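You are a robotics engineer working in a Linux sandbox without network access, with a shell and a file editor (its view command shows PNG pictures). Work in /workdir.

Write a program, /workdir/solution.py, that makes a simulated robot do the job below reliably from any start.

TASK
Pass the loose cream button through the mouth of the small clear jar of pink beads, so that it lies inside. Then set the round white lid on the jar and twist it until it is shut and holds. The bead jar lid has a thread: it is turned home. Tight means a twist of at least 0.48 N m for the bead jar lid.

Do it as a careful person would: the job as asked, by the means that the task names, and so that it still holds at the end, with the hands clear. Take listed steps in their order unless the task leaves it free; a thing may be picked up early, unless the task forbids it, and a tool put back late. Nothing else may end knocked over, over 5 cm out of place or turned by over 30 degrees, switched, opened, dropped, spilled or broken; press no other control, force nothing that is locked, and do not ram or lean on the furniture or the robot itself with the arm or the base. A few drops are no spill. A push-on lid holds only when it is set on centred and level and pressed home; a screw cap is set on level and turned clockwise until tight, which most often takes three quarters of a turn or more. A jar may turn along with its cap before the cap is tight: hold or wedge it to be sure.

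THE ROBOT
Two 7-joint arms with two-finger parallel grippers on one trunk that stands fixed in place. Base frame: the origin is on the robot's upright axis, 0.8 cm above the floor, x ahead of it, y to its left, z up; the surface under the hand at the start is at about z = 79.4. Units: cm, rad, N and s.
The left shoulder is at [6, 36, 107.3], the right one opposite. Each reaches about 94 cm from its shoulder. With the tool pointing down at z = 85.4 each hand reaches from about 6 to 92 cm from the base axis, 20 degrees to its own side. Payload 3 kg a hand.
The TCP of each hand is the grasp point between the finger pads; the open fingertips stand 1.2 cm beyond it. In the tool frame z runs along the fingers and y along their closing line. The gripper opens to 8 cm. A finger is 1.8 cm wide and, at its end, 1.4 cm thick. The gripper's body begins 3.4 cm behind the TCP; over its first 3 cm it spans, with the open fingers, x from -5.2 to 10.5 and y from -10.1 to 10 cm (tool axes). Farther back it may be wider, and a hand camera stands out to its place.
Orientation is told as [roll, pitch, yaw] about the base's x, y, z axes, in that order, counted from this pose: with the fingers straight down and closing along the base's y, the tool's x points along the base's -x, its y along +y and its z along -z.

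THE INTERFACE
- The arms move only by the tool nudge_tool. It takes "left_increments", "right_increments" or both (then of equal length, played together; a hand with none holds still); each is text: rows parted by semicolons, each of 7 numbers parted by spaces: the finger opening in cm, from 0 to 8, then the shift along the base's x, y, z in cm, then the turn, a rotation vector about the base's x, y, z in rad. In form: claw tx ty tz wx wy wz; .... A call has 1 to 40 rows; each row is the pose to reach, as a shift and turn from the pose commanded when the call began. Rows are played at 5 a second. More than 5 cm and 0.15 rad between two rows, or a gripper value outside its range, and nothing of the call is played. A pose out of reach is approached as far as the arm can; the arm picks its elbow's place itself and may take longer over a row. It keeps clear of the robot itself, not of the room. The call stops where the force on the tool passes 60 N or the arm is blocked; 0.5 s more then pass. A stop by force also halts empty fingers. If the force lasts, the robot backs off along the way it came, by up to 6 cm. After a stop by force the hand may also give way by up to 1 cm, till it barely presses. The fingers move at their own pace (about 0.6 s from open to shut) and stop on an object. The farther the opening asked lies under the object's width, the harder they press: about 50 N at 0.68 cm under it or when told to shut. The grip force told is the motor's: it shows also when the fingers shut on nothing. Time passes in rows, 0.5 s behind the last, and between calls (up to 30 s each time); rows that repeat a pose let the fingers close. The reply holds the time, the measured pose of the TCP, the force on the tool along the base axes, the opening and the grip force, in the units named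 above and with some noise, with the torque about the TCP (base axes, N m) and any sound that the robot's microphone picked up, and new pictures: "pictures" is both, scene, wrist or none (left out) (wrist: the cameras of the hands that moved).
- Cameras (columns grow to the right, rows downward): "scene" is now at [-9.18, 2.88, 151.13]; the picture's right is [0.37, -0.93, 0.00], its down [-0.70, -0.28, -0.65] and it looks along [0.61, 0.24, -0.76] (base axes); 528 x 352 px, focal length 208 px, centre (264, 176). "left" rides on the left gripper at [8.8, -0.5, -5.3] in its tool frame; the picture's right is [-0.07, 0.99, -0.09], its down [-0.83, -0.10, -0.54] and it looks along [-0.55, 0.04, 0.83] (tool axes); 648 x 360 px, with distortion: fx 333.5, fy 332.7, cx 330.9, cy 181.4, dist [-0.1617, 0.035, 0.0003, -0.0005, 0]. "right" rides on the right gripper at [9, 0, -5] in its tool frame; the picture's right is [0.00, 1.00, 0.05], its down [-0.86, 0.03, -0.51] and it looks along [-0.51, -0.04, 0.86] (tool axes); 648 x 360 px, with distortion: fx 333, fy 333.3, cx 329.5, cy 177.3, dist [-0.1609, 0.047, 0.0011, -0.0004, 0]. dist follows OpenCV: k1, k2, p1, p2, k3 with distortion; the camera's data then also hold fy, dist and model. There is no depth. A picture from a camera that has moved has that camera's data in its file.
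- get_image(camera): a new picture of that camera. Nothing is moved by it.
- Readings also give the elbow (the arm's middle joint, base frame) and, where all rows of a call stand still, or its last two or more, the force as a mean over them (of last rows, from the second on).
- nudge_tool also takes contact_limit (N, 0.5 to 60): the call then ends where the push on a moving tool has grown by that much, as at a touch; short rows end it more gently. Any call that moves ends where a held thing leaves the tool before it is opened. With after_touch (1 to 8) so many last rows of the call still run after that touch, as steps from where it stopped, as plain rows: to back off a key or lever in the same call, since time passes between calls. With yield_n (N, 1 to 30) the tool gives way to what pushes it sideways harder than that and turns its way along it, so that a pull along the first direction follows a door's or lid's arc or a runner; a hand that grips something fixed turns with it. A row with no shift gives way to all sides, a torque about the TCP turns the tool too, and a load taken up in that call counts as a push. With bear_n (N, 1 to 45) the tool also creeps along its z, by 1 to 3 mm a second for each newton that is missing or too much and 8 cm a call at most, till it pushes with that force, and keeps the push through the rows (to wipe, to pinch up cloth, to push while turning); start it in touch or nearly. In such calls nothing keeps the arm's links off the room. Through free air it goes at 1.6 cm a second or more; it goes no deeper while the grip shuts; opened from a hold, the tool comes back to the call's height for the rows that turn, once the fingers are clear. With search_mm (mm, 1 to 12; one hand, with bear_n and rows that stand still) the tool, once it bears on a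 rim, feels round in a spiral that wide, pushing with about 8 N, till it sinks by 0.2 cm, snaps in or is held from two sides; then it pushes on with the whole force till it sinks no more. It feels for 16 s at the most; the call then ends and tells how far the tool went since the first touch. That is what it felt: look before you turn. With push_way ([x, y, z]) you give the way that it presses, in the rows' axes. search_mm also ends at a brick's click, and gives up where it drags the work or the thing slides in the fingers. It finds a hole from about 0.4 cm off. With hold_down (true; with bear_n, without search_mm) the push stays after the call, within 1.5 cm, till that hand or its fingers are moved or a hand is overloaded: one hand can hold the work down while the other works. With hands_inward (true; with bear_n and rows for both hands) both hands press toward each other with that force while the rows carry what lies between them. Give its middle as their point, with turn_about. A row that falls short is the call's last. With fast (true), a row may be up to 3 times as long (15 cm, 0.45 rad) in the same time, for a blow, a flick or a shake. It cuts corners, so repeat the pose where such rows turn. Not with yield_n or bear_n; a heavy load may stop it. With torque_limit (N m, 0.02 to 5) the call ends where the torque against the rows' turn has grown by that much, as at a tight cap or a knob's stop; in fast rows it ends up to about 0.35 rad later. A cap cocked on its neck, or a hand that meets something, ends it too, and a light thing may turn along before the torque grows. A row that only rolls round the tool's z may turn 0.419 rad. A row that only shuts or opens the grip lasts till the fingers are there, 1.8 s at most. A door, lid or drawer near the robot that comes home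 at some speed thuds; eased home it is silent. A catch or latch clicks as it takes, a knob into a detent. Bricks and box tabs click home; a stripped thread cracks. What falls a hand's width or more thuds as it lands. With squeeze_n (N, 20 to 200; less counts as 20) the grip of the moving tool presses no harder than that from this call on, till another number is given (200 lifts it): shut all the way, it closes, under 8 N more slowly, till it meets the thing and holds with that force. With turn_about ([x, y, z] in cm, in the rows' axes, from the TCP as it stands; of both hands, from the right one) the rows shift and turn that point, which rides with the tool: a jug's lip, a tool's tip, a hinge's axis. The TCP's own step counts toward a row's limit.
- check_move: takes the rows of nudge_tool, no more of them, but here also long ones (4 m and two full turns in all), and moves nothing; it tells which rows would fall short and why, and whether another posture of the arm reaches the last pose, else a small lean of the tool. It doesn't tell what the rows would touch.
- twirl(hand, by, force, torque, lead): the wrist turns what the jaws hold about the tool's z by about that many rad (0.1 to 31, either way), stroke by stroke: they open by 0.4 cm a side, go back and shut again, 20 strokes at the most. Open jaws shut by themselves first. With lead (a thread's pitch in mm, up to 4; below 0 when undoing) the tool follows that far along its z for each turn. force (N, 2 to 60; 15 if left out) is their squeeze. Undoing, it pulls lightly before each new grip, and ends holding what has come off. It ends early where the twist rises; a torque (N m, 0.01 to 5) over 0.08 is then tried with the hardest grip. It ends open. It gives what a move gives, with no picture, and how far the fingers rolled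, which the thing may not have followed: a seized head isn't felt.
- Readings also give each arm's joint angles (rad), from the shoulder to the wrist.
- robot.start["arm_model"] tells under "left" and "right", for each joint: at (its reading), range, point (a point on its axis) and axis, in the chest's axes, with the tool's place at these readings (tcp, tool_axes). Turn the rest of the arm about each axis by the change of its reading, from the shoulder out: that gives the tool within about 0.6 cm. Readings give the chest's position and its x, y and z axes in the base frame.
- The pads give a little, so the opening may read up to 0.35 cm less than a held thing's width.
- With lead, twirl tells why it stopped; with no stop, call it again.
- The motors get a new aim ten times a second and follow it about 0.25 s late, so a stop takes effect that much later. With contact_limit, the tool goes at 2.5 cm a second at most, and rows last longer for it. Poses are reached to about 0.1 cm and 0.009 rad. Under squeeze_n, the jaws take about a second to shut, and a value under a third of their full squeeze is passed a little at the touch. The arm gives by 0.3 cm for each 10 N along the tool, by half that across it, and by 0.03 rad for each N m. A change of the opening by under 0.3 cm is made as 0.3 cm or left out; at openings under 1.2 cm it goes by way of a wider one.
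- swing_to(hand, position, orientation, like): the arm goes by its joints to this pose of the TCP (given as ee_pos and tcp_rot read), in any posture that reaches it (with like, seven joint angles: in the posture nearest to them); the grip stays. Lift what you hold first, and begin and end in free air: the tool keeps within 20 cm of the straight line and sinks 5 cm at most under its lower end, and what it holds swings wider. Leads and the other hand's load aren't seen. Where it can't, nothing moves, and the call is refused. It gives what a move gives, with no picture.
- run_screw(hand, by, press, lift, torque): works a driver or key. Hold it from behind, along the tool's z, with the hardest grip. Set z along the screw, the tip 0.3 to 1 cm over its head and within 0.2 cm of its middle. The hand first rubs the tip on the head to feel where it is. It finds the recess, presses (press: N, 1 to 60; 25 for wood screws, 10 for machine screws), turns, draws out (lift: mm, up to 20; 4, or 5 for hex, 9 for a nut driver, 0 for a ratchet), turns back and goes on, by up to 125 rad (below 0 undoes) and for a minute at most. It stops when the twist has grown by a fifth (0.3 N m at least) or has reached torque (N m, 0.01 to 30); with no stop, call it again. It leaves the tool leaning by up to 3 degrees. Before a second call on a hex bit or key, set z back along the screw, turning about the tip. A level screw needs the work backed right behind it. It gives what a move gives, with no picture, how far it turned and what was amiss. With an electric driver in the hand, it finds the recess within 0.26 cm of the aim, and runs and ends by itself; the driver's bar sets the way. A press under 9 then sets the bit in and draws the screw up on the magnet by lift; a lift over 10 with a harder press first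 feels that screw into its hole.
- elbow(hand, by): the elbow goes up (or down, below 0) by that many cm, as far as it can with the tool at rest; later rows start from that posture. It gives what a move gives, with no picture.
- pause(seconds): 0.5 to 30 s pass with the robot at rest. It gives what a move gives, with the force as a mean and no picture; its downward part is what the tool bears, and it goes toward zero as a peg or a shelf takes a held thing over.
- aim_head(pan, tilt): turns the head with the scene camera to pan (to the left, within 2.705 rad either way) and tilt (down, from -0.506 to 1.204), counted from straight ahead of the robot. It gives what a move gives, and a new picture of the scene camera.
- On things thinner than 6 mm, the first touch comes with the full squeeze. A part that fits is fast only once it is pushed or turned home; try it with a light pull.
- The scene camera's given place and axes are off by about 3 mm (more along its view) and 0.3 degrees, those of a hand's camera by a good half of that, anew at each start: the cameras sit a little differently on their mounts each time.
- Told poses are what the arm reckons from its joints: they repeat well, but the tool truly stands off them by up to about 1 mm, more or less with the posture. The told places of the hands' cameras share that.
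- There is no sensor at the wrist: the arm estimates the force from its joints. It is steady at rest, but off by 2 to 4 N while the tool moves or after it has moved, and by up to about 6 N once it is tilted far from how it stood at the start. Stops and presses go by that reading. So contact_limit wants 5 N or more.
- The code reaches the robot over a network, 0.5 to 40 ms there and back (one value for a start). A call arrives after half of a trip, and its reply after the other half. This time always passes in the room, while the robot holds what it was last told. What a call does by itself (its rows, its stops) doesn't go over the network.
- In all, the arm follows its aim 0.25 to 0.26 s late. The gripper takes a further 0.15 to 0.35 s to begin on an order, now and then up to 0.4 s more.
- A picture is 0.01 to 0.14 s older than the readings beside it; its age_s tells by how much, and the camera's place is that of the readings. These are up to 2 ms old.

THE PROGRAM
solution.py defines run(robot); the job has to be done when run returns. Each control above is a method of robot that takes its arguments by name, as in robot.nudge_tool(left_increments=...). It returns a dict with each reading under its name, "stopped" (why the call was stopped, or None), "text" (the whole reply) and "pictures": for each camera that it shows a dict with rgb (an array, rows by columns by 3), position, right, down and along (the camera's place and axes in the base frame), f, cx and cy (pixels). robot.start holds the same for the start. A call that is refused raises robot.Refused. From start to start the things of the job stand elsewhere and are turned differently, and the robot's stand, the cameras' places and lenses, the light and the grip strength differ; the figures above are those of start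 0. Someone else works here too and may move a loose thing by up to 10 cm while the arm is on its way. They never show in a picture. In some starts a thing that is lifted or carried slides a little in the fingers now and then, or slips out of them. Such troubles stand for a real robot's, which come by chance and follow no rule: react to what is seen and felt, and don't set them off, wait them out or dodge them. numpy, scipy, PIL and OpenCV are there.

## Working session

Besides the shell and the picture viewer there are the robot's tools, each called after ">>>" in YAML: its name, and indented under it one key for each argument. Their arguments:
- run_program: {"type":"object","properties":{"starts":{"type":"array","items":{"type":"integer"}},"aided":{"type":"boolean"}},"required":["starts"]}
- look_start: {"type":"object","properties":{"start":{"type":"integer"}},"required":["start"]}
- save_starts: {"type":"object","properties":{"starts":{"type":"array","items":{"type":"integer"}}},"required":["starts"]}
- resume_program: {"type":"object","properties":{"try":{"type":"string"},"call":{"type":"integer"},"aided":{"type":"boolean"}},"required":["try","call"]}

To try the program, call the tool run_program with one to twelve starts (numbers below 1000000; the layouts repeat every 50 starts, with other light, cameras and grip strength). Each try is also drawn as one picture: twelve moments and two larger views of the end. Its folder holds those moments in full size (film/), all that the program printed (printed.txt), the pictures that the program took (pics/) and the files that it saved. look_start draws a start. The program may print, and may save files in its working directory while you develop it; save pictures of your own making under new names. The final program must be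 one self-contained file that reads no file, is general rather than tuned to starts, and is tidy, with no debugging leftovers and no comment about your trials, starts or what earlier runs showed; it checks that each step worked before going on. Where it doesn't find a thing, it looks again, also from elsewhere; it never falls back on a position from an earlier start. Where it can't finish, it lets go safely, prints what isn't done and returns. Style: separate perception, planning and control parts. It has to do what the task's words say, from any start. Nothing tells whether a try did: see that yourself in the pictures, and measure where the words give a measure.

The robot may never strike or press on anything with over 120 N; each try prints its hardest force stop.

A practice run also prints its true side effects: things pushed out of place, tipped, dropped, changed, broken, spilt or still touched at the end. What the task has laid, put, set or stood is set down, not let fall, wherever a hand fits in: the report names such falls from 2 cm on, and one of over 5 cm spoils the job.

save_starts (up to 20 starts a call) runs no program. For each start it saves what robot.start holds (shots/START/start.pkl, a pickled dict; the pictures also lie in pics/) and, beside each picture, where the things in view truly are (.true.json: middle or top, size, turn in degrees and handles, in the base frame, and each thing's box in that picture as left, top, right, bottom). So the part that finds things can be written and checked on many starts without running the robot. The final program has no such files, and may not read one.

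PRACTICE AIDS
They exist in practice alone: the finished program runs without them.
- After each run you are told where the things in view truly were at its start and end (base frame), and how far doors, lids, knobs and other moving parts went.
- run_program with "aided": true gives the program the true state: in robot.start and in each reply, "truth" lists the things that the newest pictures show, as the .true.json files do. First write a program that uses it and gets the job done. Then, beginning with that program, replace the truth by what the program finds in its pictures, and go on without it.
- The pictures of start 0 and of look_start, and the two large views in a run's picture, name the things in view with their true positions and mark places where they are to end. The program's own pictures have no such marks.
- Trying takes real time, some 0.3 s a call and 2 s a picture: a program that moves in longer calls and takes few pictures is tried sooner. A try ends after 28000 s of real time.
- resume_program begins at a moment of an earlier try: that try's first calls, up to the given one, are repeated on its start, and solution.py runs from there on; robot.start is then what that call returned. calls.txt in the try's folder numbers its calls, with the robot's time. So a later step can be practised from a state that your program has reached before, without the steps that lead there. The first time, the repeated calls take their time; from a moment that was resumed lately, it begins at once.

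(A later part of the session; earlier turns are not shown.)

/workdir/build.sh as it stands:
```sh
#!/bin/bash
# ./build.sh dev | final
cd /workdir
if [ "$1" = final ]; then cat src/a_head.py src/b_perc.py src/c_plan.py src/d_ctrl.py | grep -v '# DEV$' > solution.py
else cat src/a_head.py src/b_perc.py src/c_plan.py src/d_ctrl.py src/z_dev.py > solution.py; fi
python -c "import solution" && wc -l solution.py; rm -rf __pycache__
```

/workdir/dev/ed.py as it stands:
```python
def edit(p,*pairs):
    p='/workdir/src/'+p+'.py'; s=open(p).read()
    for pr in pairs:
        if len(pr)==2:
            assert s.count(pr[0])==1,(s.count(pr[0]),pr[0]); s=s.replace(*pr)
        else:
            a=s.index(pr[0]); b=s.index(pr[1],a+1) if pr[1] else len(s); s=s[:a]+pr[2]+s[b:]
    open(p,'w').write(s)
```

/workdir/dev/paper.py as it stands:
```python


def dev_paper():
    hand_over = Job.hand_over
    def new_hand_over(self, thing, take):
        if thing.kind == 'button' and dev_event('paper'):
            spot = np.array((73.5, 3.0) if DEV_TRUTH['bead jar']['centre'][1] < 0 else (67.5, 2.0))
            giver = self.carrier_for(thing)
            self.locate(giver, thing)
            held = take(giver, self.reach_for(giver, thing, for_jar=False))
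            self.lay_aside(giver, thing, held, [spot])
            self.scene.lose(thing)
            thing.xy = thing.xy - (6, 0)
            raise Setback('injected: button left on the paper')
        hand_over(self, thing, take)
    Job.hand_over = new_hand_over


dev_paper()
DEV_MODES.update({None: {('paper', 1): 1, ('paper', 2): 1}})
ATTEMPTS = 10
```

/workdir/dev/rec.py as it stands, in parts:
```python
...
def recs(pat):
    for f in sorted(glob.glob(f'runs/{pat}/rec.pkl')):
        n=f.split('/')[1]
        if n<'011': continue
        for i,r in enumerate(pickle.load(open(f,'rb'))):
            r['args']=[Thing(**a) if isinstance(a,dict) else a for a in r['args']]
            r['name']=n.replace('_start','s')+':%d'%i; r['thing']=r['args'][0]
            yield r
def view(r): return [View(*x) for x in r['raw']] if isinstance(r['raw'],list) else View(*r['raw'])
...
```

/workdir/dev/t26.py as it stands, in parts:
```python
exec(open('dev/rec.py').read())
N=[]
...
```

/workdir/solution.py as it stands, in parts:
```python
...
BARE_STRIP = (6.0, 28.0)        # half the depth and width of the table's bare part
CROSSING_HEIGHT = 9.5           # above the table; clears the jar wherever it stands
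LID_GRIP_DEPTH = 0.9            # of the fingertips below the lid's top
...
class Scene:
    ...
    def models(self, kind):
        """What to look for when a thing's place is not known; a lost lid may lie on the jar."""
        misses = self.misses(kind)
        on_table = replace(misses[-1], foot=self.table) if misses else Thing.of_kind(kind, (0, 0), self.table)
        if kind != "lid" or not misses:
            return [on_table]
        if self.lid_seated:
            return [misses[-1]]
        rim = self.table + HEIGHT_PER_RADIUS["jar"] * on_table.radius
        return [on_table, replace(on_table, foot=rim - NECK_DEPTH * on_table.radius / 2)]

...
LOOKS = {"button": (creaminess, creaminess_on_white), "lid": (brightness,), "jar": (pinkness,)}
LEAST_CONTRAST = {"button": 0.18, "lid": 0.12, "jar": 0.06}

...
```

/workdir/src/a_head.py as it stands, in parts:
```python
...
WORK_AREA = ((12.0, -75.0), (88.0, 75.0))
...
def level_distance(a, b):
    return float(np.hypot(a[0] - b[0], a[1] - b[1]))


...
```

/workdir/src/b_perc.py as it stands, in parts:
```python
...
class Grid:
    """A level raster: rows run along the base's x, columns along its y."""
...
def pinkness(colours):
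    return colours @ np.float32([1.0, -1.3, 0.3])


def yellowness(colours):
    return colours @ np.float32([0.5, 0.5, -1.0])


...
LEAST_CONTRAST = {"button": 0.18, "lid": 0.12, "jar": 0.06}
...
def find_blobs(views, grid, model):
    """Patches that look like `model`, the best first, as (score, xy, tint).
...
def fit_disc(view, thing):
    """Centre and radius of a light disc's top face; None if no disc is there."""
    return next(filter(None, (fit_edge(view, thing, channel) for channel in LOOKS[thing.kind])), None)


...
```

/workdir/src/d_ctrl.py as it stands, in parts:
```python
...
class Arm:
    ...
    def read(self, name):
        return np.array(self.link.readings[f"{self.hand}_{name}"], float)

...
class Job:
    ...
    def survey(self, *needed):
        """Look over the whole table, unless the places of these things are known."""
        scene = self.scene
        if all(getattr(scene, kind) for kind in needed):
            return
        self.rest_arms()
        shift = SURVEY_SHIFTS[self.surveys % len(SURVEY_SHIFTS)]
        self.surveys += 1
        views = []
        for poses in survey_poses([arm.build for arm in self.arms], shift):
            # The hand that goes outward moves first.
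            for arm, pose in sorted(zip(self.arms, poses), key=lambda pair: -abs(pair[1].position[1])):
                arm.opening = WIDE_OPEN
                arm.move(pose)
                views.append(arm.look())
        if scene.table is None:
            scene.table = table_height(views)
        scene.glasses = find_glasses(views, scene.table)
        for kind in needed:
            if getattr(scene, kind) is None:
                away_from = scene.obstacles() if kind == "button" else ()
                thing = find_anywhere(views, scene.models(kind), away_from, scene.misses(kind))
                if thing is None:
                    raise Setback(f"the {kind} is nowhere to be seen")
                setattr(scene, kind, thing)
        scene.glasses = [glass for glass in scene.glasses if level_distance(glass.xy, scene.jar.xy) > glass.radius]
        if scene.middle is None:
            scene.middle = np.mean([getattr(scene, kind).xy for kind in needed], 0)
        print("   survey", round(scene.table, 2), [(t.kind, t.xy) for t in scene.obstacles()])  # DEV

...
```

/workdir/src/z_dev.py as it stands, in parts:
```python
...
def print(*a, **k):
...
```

>>> run_program:
  starts: [196,296,297]
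  aided: true

```text
start 196: the program ran to its end; ended at 531 s after 373 calls; force stops 0; side effects: none; picture: runs/066_start196/film.png
truly, at the start (base frame, cm): button middle [64.4, 15.6, 79.7], turned -126.0 degrees; bead jar top [64.3, -5.7, 79.9], turned -113.0 degrees; bead jar middle [64.3, -5.7, 82.9], turned -113.0 degrees; bead jar lid middle [58.3, -24.2, 80.1], turned -84.0 degrees; tumbler middle [58.9, 30.2, 84.7], turned -63.0 degrees; grid paper pad middle [84.7, -3.4, 79.9], turned -95.0 degrees; garden stamp case middle [83.6, 38.0, 80.1], turned -93.0 degrees; tea stamp case sleeve middle [94.2, 10.8, 81.6], turned to -0.0 degrees (shut 0.0, open 5.0); tea stamp case lid middle [94.1, 10.3, 81.4], turned to -0.0 degrees (shut 0.0, open 90.0); tea stamp case spine middle [94.8, 17.8, 80.9], turned to -0.0 degrees (shut 0.0, open 90.0); tea stamp case middle [94.2, 10.7, 80.5], turned -95.0 degrees
truly, at the end (base frame, cm): button middle [64.4, -5.4, 82.8], turned 4.0 degrees; bead jar top [64.3, -5.7, 79.9], turned -118.0 degrees; bead jar middle [64.3, -5.7, 82.9], turned -118.0 degrees
truly, parts that move: tea stamp case sleeve turns from 0 (shut) to 5 (open) degrees: -0 at the start, -0 to -0 on the way, -0 at the end; tea stamp case lid turns from 0 (shut) to 90 (open) degrees: -0 at the start, -0 to -0 on the way, -0 at the end; tea stamp case spine turns from 0 (shut) to 90 (open) degrees: -0 at the start, -0 to -0 on the way, -0 at the end; stamp positioner lid turns from 0 (shut) to 174 (open) degrees: -0 at the start, -0 to -0 on the way, -0 at the end; red ink pad lid turns from 0 (shut) to 118 (open) degrees: -0 at the start, -0 to -0 on the way, -0 at the end; garden stamp case spine turns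 from 0 (shut) to 90 (open) degrees: 90 at the start, 90 to 90 on the way, 90 at the end; garden stamp case sleeve turns from 0 (shut) to 5 (open) degrees: -0 at the start, -0 to -0 on the way, -0 at the end; garden stamp case lid turns from 0 (shut) to 90 (open) degrees: 90 at the start, 90 to 90 on the way, 90 at the end
   !! inject paper 1
   !! aside button Pose(position=array([73.48,  3.01, 80.89]), yaw=-0.30245927482097157, lean=0.005)
Setback in putting the button into the jar: injected: button left on the paper
   !! inject paper 2
   !! aside button Pose(position=array([73.53,  3.  , 81.51]), yaw=-0.0024592748209717463, lean=0.002)
Setback in putting the button into the jar: injected: button left on the paper
The lid is tightened with 0.83 N m.
The job is done.

start 296: the program ran to its end; ended at 538 s after 375 calls; force stops 0; side effects: none; picture: runs/066_start296/film.png
truly, at the start (base frame, cm): button middle [64.4, 15.6, 79.7], turned -126.0 degrees; bead jar top [64.3, -5.7, 79.9], turned -113.0 degrees; bead jar middle [64.3, -5.7, 82.9], turned -113.0 degrees; bead jar lid middle [58.3, -24.2, 80.1], turned -84.0 degrees; tumbler middle [58.9, 30.2, 84.7], turned -63.0 degrees; grid paper pad middle [84.7, -3.4, 79.9], turned -95.0 degrees; tea stamp case sleeve middle [94.2, 10.8, 81.6], turned to -0.0 degrees (shut 0.0, open 5.0); tea stamp case lid middle [94.1, 10.3, 81.4], turned to -0.0 degrees (shut 0.0, open 90.0); garden stamp case middle [83.6, 38.0, 80.1], turned -93.0 degrees; tea stamp case middle [94.2, 10.7, 80.5], turned -95.0 degrees; tea stamp case spine middle [94.8, 17.8, 80.9], turned to -0.0 degrees (shut 0.0, open 90.0); round greeting stamp middle [74.5, -47.7, 80.3], turned 85.0 degrees; stamp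 positioner lid middle [74.0, -49.2, 80.7], turned to -0.0 degrees (shut 0.0, open 174.0); stamp positioner middle [74.8, -49.3, 80.1], turned -95.0 degrees
truly, at the end (base frame, cm): button middle [73.6, 3.1, 80.3], turned -120.0 degrees; bead jar top [64.3, -5.7, 79.9], turned -113.0 degrees; bead jar middle [64.3, -5.7, 82.9], turned -113.0 degrees
truly, parts that move: tea stamp case sleeve turns from 0 (shut) to 5 (open) degrees: -0 at the start, -0 to -0 on the way, -0 at the end; tea stamp case lid turns from 0 (shut) to 90 (open) degrees: -0 at the start, -0 to -0 on the way, -0 at the end; tea stamp case spine turns from 0 (shut) to 90 (open) degrees: -0 at the start, -0 to -0 on the way, -0 at the end; stamp positioner lid turns from 0 (shut) to 174 (open) degrees: -0 at the start, -0 to -0 on the way, -0 at the end; red ink pad lid turns from 0 (shut) to 118 (open) degrees: -0 at the start, -0 to -0 on the way, -0 at the end; garden stamp case spine turns from 0 (shut) to 90 (open) degrees: 90 at the start, 90 to 90 on the way, 90 at the end; garden stamp case sleeve turns from 0 (shut) to 5 (open) degrees: -0 at the start, -0 to -0 on the way, -0 at the end; garden stamp case lid turns from 0 (shut) to 90 (open) degrees: 90 at the start, 90 to 90 on the way, 90 at the end
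   !! inject paper 1
Setback in putting the button into the jar: the button does not show where the hand expects it
   !! inject paper 2
   !! aside button Pose(position=array([73.42,  3.  , 80.83]), yaw=-0.0024008255855276772, lean=0.0)
Setback in putting the button into the jar: injected: button left on the paper
Setback in putting the button into the jar: the button is nowhere to be seen
Setback in putting the button into the jar: the button is nowhere to be seen
Setback in putting the button into the jar: the button is nowhere to be seen
Setback in putting the button into the jar: the button is nowhere to be seen
Setback in putting the button into the jar: the button is nowhere to be seen
Setback in putting the button into the jar: the button is nowhere to be seen
Setback in putting the button into the jar: the button is nowhere to be seen
Setback in putting the button into the jar: the button is nowhere to be seen
Not done: putting the button into the jar, setting the lid on the jar, turning the lid home, tightening the lid

start 297: the program ran to its end; ended at 668 s after 506 calls; force stops 0; side effects: none; picture: runs/066_start297/film.png
truly, at the start (base frame, cm): button middle [54.5, 21.7, 71.6], turned -102.0 degrees; bead jar top [61.6, 25.9, 71.8], turned -103.0 degrees; bead jar middle [61.6, 25.9, 74.6], turned -103.0 degrees; tumbler middle [58.8, 6.3, 76.0], turned 113.0 degrees; bead jar lid middle [56.4, -10.0, 72.0], turned -111.0 degrees; garden stamp case middle [79.6, 45.2, 72.0], turned -86.0 degrees; garden stamp case spine middle [79.1, 52.4, 71.7], turned to 90.0 degrees (shut 0.0, open 90.0)
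truly, at the end (base frame, cm): button middle [61.7, 25.4, 74.4], turned 164.0 degrees; bead jar top [61.8, 25.8, 71.8], turned -107.0 degrees; bead jar middle [61.8, 25.8, 74.6], turned -107.0 degrees
truly, parts that move: garden stamp case spine turns from 0 (shut) to 90 (open) degrees: 90 at the start, 90 to 90 on the way, 90 at the end; tea stamp case spine turns from 0 (shut) to 90 (open) degrees: -0 at the start, -0 to -0 on the way, -0 at the end; tea stamp case sleeve turns from 0 (shut) to 5 (open) degrees: -0 at the start, -0 to -0 on the way, -0 at the end; tea stamp case lid turns from 0 (shut) to 90 (open) degrees: -0 at the start, -0 to -0 on the way, -0 at the end; garden stamp case sleeve turns from 0 (shut) to 5 (open) degrees: -0 at the start, -0 to -0 on the way, -0 at the end; garden stamp case lid turns from 0 (shut) to 90 (open) degrees: 90 at the start, 90 to 90 on the way, 90 at the end; month stamp case spine turns from 0 (shut) to 90 (open) degrees: -0 at the start, -0 to -0 on the way, -0 at the end; month stamp case lid turns from 0 (shut) to 90 (open) degrees: -0 at the start, -0 to -0 on the way, -0 at the end
   !! inject paper 1
   !! aside button Pose(position=array([67.46,  1.99, 72.75]), yaw=0.2470970127394425, lean=-0.003)
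Setback in putting the button into the jar: injected: button left on the paper
   !! inject paper 2
   !! aside button Pose(position=array([67.54,  2.01, 72.76]), yaw=0.2470970127394425, lean=-0.005)
Setback in putting the button into the jar: injected: button left on the paper
Setback in setting the lid on the jar: the lid does not go over the jar's neck
The lid is tightened with 0.84 N m.
The job is done.
```

```bash
cd /workdir; cat > dev/t27.py <<'E'
exec(open('dev/rec.py').read())
LEAST_CONTRAST['button']=0.06
for pat,n in (('066_start296',3),('066_start196',2),('066_start297',1)):
  k=0
  for r in recs(pat):
    if r['f']=='find_anywhere' and r['thing'].kind=='button' and r['truth']['button']['centre'][0]>67 and k<n:
        k+=1; t=r['truth']['button']['centre']; vs=view(r); m=r['thing']
        B=find_blobs(vs,Grid(*WORK_AREA,0.2),m)
        for i,(s,xy,tint) in enumerate(B):
            if level_distance(xy,t)<1.5:
                near=sorted(vs,key=lambda v:level_distance(v.eye,xy))[:4]
                print(r['name'],t,'rank',i,'of',sum(b[0]>.18 for b in B),len(B),'score',round(s,2),xy,'tint',round(yellowness(tint),2),round(pinkness(tint),2),[fit_disc(v,replace(m,xy=xy)) is not None for v in near])
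E
python dev/t27.py
```

```text
066s296:16 [73.6, 3.1, 80.3] rank 5 of 4 29 score 0.14 [74.01  3.16] tint 0.13 -0.02 [True, True, False, False]
066s296:22 [73.6, 3.1, 80.3] rank 1 of 1 36 score 0.16 [74.2  3.6] tint 0.15 0.0 [False, False, True, False]
066s296:26 [73.6, 3.1, 80.3] rank 8 of 3 39 score 0.13 [74.09  3.27] tint 0.13 -0.01 [True, False, False, True]
066s196:11 [73.5, 3.0, 80.3] rank 1 of 3 23 score 0.22 [74.  3.] tint 0.13 0.0 [True, True, True, True]
066s196:18 [73.5, 3.1, 80.3] rank 1 of 3 38 score 0.25 [74.19  3.22] tint 0.14 0.01 [True, False, True, False]
066s297:11 [67.5, 2.0, 71.6] rank 0 of 4 29 score 1.04 [67.46  2.3 ] tint 0.14 0.0 [True, True, True, True]
```

```bash
cd /workdir && python - <<'E'
exec(open('/workdir/dev/ed.py').read())
edit('a_head',('''        """What to look for when a thing's place is not known; a lost lid may lie on the jar."""
''','''        """What to look for when a thing's place is not known; once lost, it may lie on the mat or the jar."""
'''),('''        if kind != "lid" or not misses:
            return [on_table]
''','''        if kind == "jar" or not misses:
            return [on_table]
        if kind == "button":
            return [on_table, replace(on_table, foot=self.table + MAT_HEIGHT)]
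'''),("CROSSING_HEIGHT = 9.5 ","MAT_HEIGHT = 0.55               # of the craft mat with its paper pad\nCROSSING_HEIGHT = 9.5 "))
edit('b_perc',('{"button": 0.18,','{"button": 0.15,'))
E
sed -i "s/m=r\['thing'\]$/m=replace(r['thing'],foot=r['thing'].foot+.55)/" dev/t27.py; python dev/t27.py; ./build.sh dev; cat dev/paper.py >> solution.py
```

```text
066s296:16 [73.6, 3.1, 80.3] rank 3 of 4 27 score 0.21 [73.62  3.08] tint 0.14 -0.03 [True, True, True, False]
066s296:22 [73.6, 3.1, 80.3] rank 1 of 2 37 score 0.2 [73.68  3.04] tint 0.17 0.0 [True, False, True, False]
066s296:26 [73.6, 3.1, 80.3] rank 4 of 5 37 score 0.18 [73.63  3.  ] tint 0.14 -0.01 [True, False, False, True]
066s196:11 [73.5, 3.0, 80.3] rank 1 of 3 24 score 0.26 [73.62  2.88] tint 0.14 0.0 [True, True, True, True]
066s196:18 [73.5, 3.1, 80.3] rank 1 of 4 41 score 0.25 [73.66  2.98] tint 0.14 0.01 [True, False, True, False]
066s297:11 [67.5, 2.0, 71.6] rank 0 of 4 31 score 0.93 [67.25  2.13] tint 0.13 0.01 [True, True, True, True]
1747 solution.py
```

>>> run_program:
  starts: [296,246,96]
  aided: true

```text
start 296: the program ran to its end; ended at 589 s after 419 calls; force stops 0; side effects: none; picture: runs/067_start296/film.png
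truly, at the start (base frame, cm): button middle [64.4, 15.6, 79.7], turned -126.0 degrees; bead jar top [64.3, -5.7, 79.9], turned -113.0 degrees; bead jar middle [64.3, -5.7, 82.9], turned -113.0 degrees; bead jar lid middle [58.3, -24.2, 80.1], turned -84.0 degrees; tumbler middle [58.9, 30.2, 84.7], turned -63.0 degrees; grid paper pad middle [84.7, -3.4, 79.9], turned -95.0 degrees; tea stamp case sleeve middle [94.2, 10.8, 81.6], turned to -0.0 degrees (shut 0.0, open 5.0); tea stamp case lid middle [94.1, 10.3, 81.4], turned to -0.0 degrees (shut 0.0, open 90.0); garden stamp case middle [83.6, 38.0, 80.1], turned -93.0 degrees; tea stamp case middle [94.2, 10.7, 80.5], turned -95.0 degrees; tea stamp case spine middle [94.8, 17.8, 80.9], turned to -0.0 degrees (shut 0.0, open 90.0); round greeting stamp middle [74.5, -47.7, 80.3], turned 85.0 degrees; stamp positioner lid middle [74.0, -49.2, 80.7], turned to -0.0 degrees (shut 0.0, open 174.0); stamp positioner middle [74.8, -49.3, 80.1], turned -95.0 degrees
truly, at the end (base frame, cm): button middle [64.5, -6.3, 82.9], turned -26.0 degrees; bead jar top [64.4, -5.7, 79.9], turned -159.0 degrees; bead jar middle [64.4, -5.7, 82.9], turned -159.0 degrees
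truly, parts that move: tea stamp case sleeve turns from 0 (shut) to 5 (open) degrees: -0 at the start, -0 to -0 on the way, -0 at the end; tea stamp case lid turns from 0 (shut) to 90 (open) degrees: -0 at the start, -0 to -0 on the way, -0 at the end; tea stamp case spine turns from 0 (shut) to 90 (open) degrees: -0 at the start, -0 to -0 on the way, -0 at the end; stamp positioner lid turns from 0 (shut) to 174 (open) degrees: -0 at the start, -0 to -0 on the way, -0 at the end; red ink pad lid turns from 0 (shut) to 118 (open) degrees: -0 at the start, -0 to -0 on the way, -0 at the end; garden stamp case spine turns from 0 (shut) to 90 (open) degrees: 90 at the start, 90 to 90 on the way, 90 at the end; garden stamp case sleeve turns from 0 (shut) to 5 (open) degrees: -0 at the start, -0 to -0 on the way, -0 at the end; garden stamp case lid turns from 0 (shut) to 90 (open) degrees: 90 at the start, 90 to 90 on the way, 90 at the end
   !! inject paper 1
   !! aside button Pose(position=array([73.5 ,  3.  , 80.87]), yaw=-0.3024008255855275, lean=0.005)
Setback in putting the button into the jar: injected: button left on the paper
   !! inject paper 2
   !! aside button Pose(position=array([73.52,  3.  , 80.91]), yaw=-0.0024008255855276772, lean=0.0)
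Setback in putting the button into the jar: injected: button left on the paper
The lid is tightened with 0.78 N m.
The job is done.

start 246: the program ran to its end; ended at 543 s after 368 calls; force stops 0; side effects: none; picture: runs/067_start246/film.png
truly, at the start (base frame, cm): button middle [64.4, 15.6, 79.7], turned -126.0 degrees; bead jar top [64.3, -5.7, 79.9], turned -113.0 degrees; bead jar middle [64.3, -5.7, 82.9], turned -113.0 degrees; bead jar lid middle [58.4, -24.1, 80.1], turned -84.0 degrees; tumbler middle [58.9, 30.2, 84.7], turned -63.0 degrees; round greeting stamp middle [74.6, -47.6, 80.3], turned 85.0 degrees; stamp positioner lid middle [74.0, -49.2, 80.7], turned to -0.0 degrees (shut 0.0, open 174.0); stamp positioner middle [74.9, -49.2, 80.1], turned -95.0 degrees; garden stamp case middle [83.5, 38.0, 80.1], turned -93.0 degrees
truly, at the end (base frame, cm): button middle [64.7, -6.1, 82.9], turned 26.0 degrees; bead jar top [64.4, -5.6, 79.9], turned -117.0 degrees; bead jar middle [64.4, -5.6, 82.9], turned -117.0 degrees
truly, parts that move: stamp positioner lid turns from 0 (shut) to 174 (open) degrees: -0 at the start, -0 to -0 on the way, -0 at the end; red ink pad lid turns from 0 (shut) to 118 (open) degrees: -0 at the start, -0 to -0 on the way, -0 at the end; tea stamp case spine turns from 0 (shut) to 90 (open) degrees: -0 at the start, -0 to -0 on the way, -0 at the end; tea stamp case sleeve turns from 0 (shut) to 5 (open) degrees: -0 at the start, -0 to -0 on the way, -0 at the end; tea stamp case lid turns from 0 (shut) to 90 (open) degrees: -0 at the start, -0 to -0 on the way, -0 at the end; garden stamp case spine turns from 0 (shut) to 90 (open) degrees: 90 at the start, 90 to 90 on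 the way, 90 at the end; garden stamp case sleeve turns from 0 (shut) to 5 (open) degrees: -0 at the start, -0 to -0 on the way, -0 at the end; garden stamp case lid turns from 0 (shut) to 90 (open) degrees: 90 at the start, 90 to 90 on the way, 90 at the end
   !! inject paper 1
   !! aside button Pose(position=array([73.43,  3.02, 80.82]), yaw=-0.30228125992805344, lean=-0.003)
Setback in putting the button into the jar: injected: button left on the paper
   !! inject paper 2
   !! aside button Pose(position=array([73.58,  3.  , 80.83]), yaw=-0.002281259928053614, lean=0.005)
Setback in putting the button into the jar: injected: button left on the paper
The lid is tightened with 0.80 N m.
The job is done.

start 96: the program ran to its end; ended at 551 s after 370 calls; force stops 0; side effects: none; picture: runs/067_start96/film.png
truly, at the start (base frame, cm): button middle [64.4, 15.6, 79.7], turned -126.0 degrees; bead jar top [64.3, -5.7, 79.9], turned -113.0 degrees; bead jar middle [64.3, -5.7, 82.9], turned -113.0 degrees; tumbler middle [58.9, 30.2, 84.7], turned -63.0 degrees; bead jar lid middle [58.4, -24.1, 80.1], turned -84.0 degrees; stamp positioner lid middle [74.0, -49.2, 80.7], turned to -0.0 degrees (shut 0.0, open 174.0); round greeting stamp middle [74.6, -47.6, 80.3], turned 85.0 degrees; stamp positioner middle [74.9, -49.2, 80.1], turned -95.0 degrees; garden stamp case middle [83.5, 38.0, 80.1], turned -93.0 degrees
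truly, at the end (base frame, cm): button middle [65.0, -5.9, 82.9], turned 14.0 degrees; bead jar top [64.5, -5.6, 79.9], turned -118.0 degrees; bead jar middle [64.5, -5.6, 82.9], turned -118.0 degrees
truly, parts that move: stamp positioner lid turns from 0 (shut) to 174 (open) degrees: -0 at the start, -0 to -0 on the way, -0 at the end; red ink pad lid turns from 0 (shut) to 118 (open) degrees: -0 at the start, -0 to -0 on the way, -0 at the end; tea stamp case spine turns from 0 (shut) to 90 (open) degrees: -0 at the start, -0 to -0 on the way, -0 at the end; tea stamp case sleeve turns from 0 (shut) to 5 (open) degrees: -0 at the start, -0 to -0 on the way, -0 at the end; tea stamp case lid turns from 0 (shut) to 90 (open) degrees: -0 at the start, -0 to -0 on the way, -0 at the end; garden stamp case spine turns from 0 (shut) to 90 (open) degrees: 90 at the start, 90 to 90 on the way, 90 at the end; garden stamp case sleeve turns from 0 (shut) to 5 (open) degrees: -0 at the start, -0 to -0 on the way, -0 at the end; garden stamp case lid turns from 0 (shut) to 90 (open) degrees: 90 at the start, 90 to 90 on the way, 90 at the end
   !! inject paper 1
   !! aside button Pose(position=array([73.52,  2.99, 80.82]), yaw=-0.30245927482097157, lean=-0.002)
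Setback in putting the button into the jar: injected: button left on the paper
   !! inject paper 2
   !! aside button Pose(position=array([73.49,  3.  , 80.9 ]), yaw=-0.30245927482097157, lean=0.002)
Setback in putting the button into the jar: injected: button left on the paper
The lid is tightened with 0.88 N m.
The job is done.
```

```bash
cd /workdir && grep "stroke\|below rim\|^-\?[0-9]" runs/067_start296/dev.txt | cut -c1-330; ./build.sh final; awk 'length>120' solution.py; grep -n -i "dev\b\|dev_\|truth" solution.py; python - <<'E'
import ast,re,collections
s=open('/workdir/solution.py').read(); t=ast.parse(s)
c=collections.Counter(re.findall(r'\w+',s))
names=[n.name for n in ast.walk(t) if isinstance(n,(ast.FunctionDef,ast.ClassDef))]+[n.id for n in ast.walk(t) if isinstance(n,ast.Name) and isinstance(n.ctx,ast.Store)]+[a.asname or a.name for n in ast.walk(t) if isinstance(n,(ast.Import,ast.ImportFrom)) for a in n.names]+[n.attr for n in ast.walk(t) if isinstance(n,ast.Attribute) and isinstance(n.ctx,ast.Store)]
print('unused:',{n for n in names if c[n]<2})
E
cp solution.py solution_final_068.bak; cp -r src src_bak_068
```

```text
   lid below rim 0.53 0.196
   stroke [ 0.01  0.06 -0.12] [ 3.1  0.1 14.9]
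   stroke [ 0.02 -0.04 -0.13] [-0.1 -1.2 13.2]
   lid below rim 0.74 0.273
0.06/-0.12 0.06/-0.17 0.05/-0.06 0.04/-0.02 0.06/-0.04 0.05/-0.02 0.12/-0.15 0.14/0.05 0.12/0.03 0.15/0.03 0.14/0.13 0.15/0.19 5.31 5.34 50.1 [1.6 0.5 2.5]
0.10/-0.13 0.13/-0.05 0.12/-0.09 0.14/0.08 0.15/-0.23 0.17/-0.15 0.21/-0.23 0.26/-0.09 0.35/-0.01 0.32/-0.24 0.41/0.00 0.51/0.06 5.31 5.31 50.1 [ 1.3 -1.6  1.2]
0.12/0.25 0.15/0.29 0.15/0.35 0.31/0.52 0.33/0.61 0.35/0.62 0.35/0.60 0.34/0.63 0.37/0.71 0.40/0.84 0.42/0.76 0.44/0.77 0.46/0.78 0.48/0.76 0.51/0.75 0.54/0.84 0.54/0.92 0.51/0.85 0.55/0.87 0.60/0.72 0.63/0.77 0.67/1.08 0.69/0.99 0.66/0.98 5.29 5.36 49.7 [ 0.1 -1.2  1.8]
0.29/0.14 0.95/0.74 0.94/0.78 5.29 5.36 49.5 [ 0.2 -0.1  3.3]
1571 solution.py
unused: set()
```

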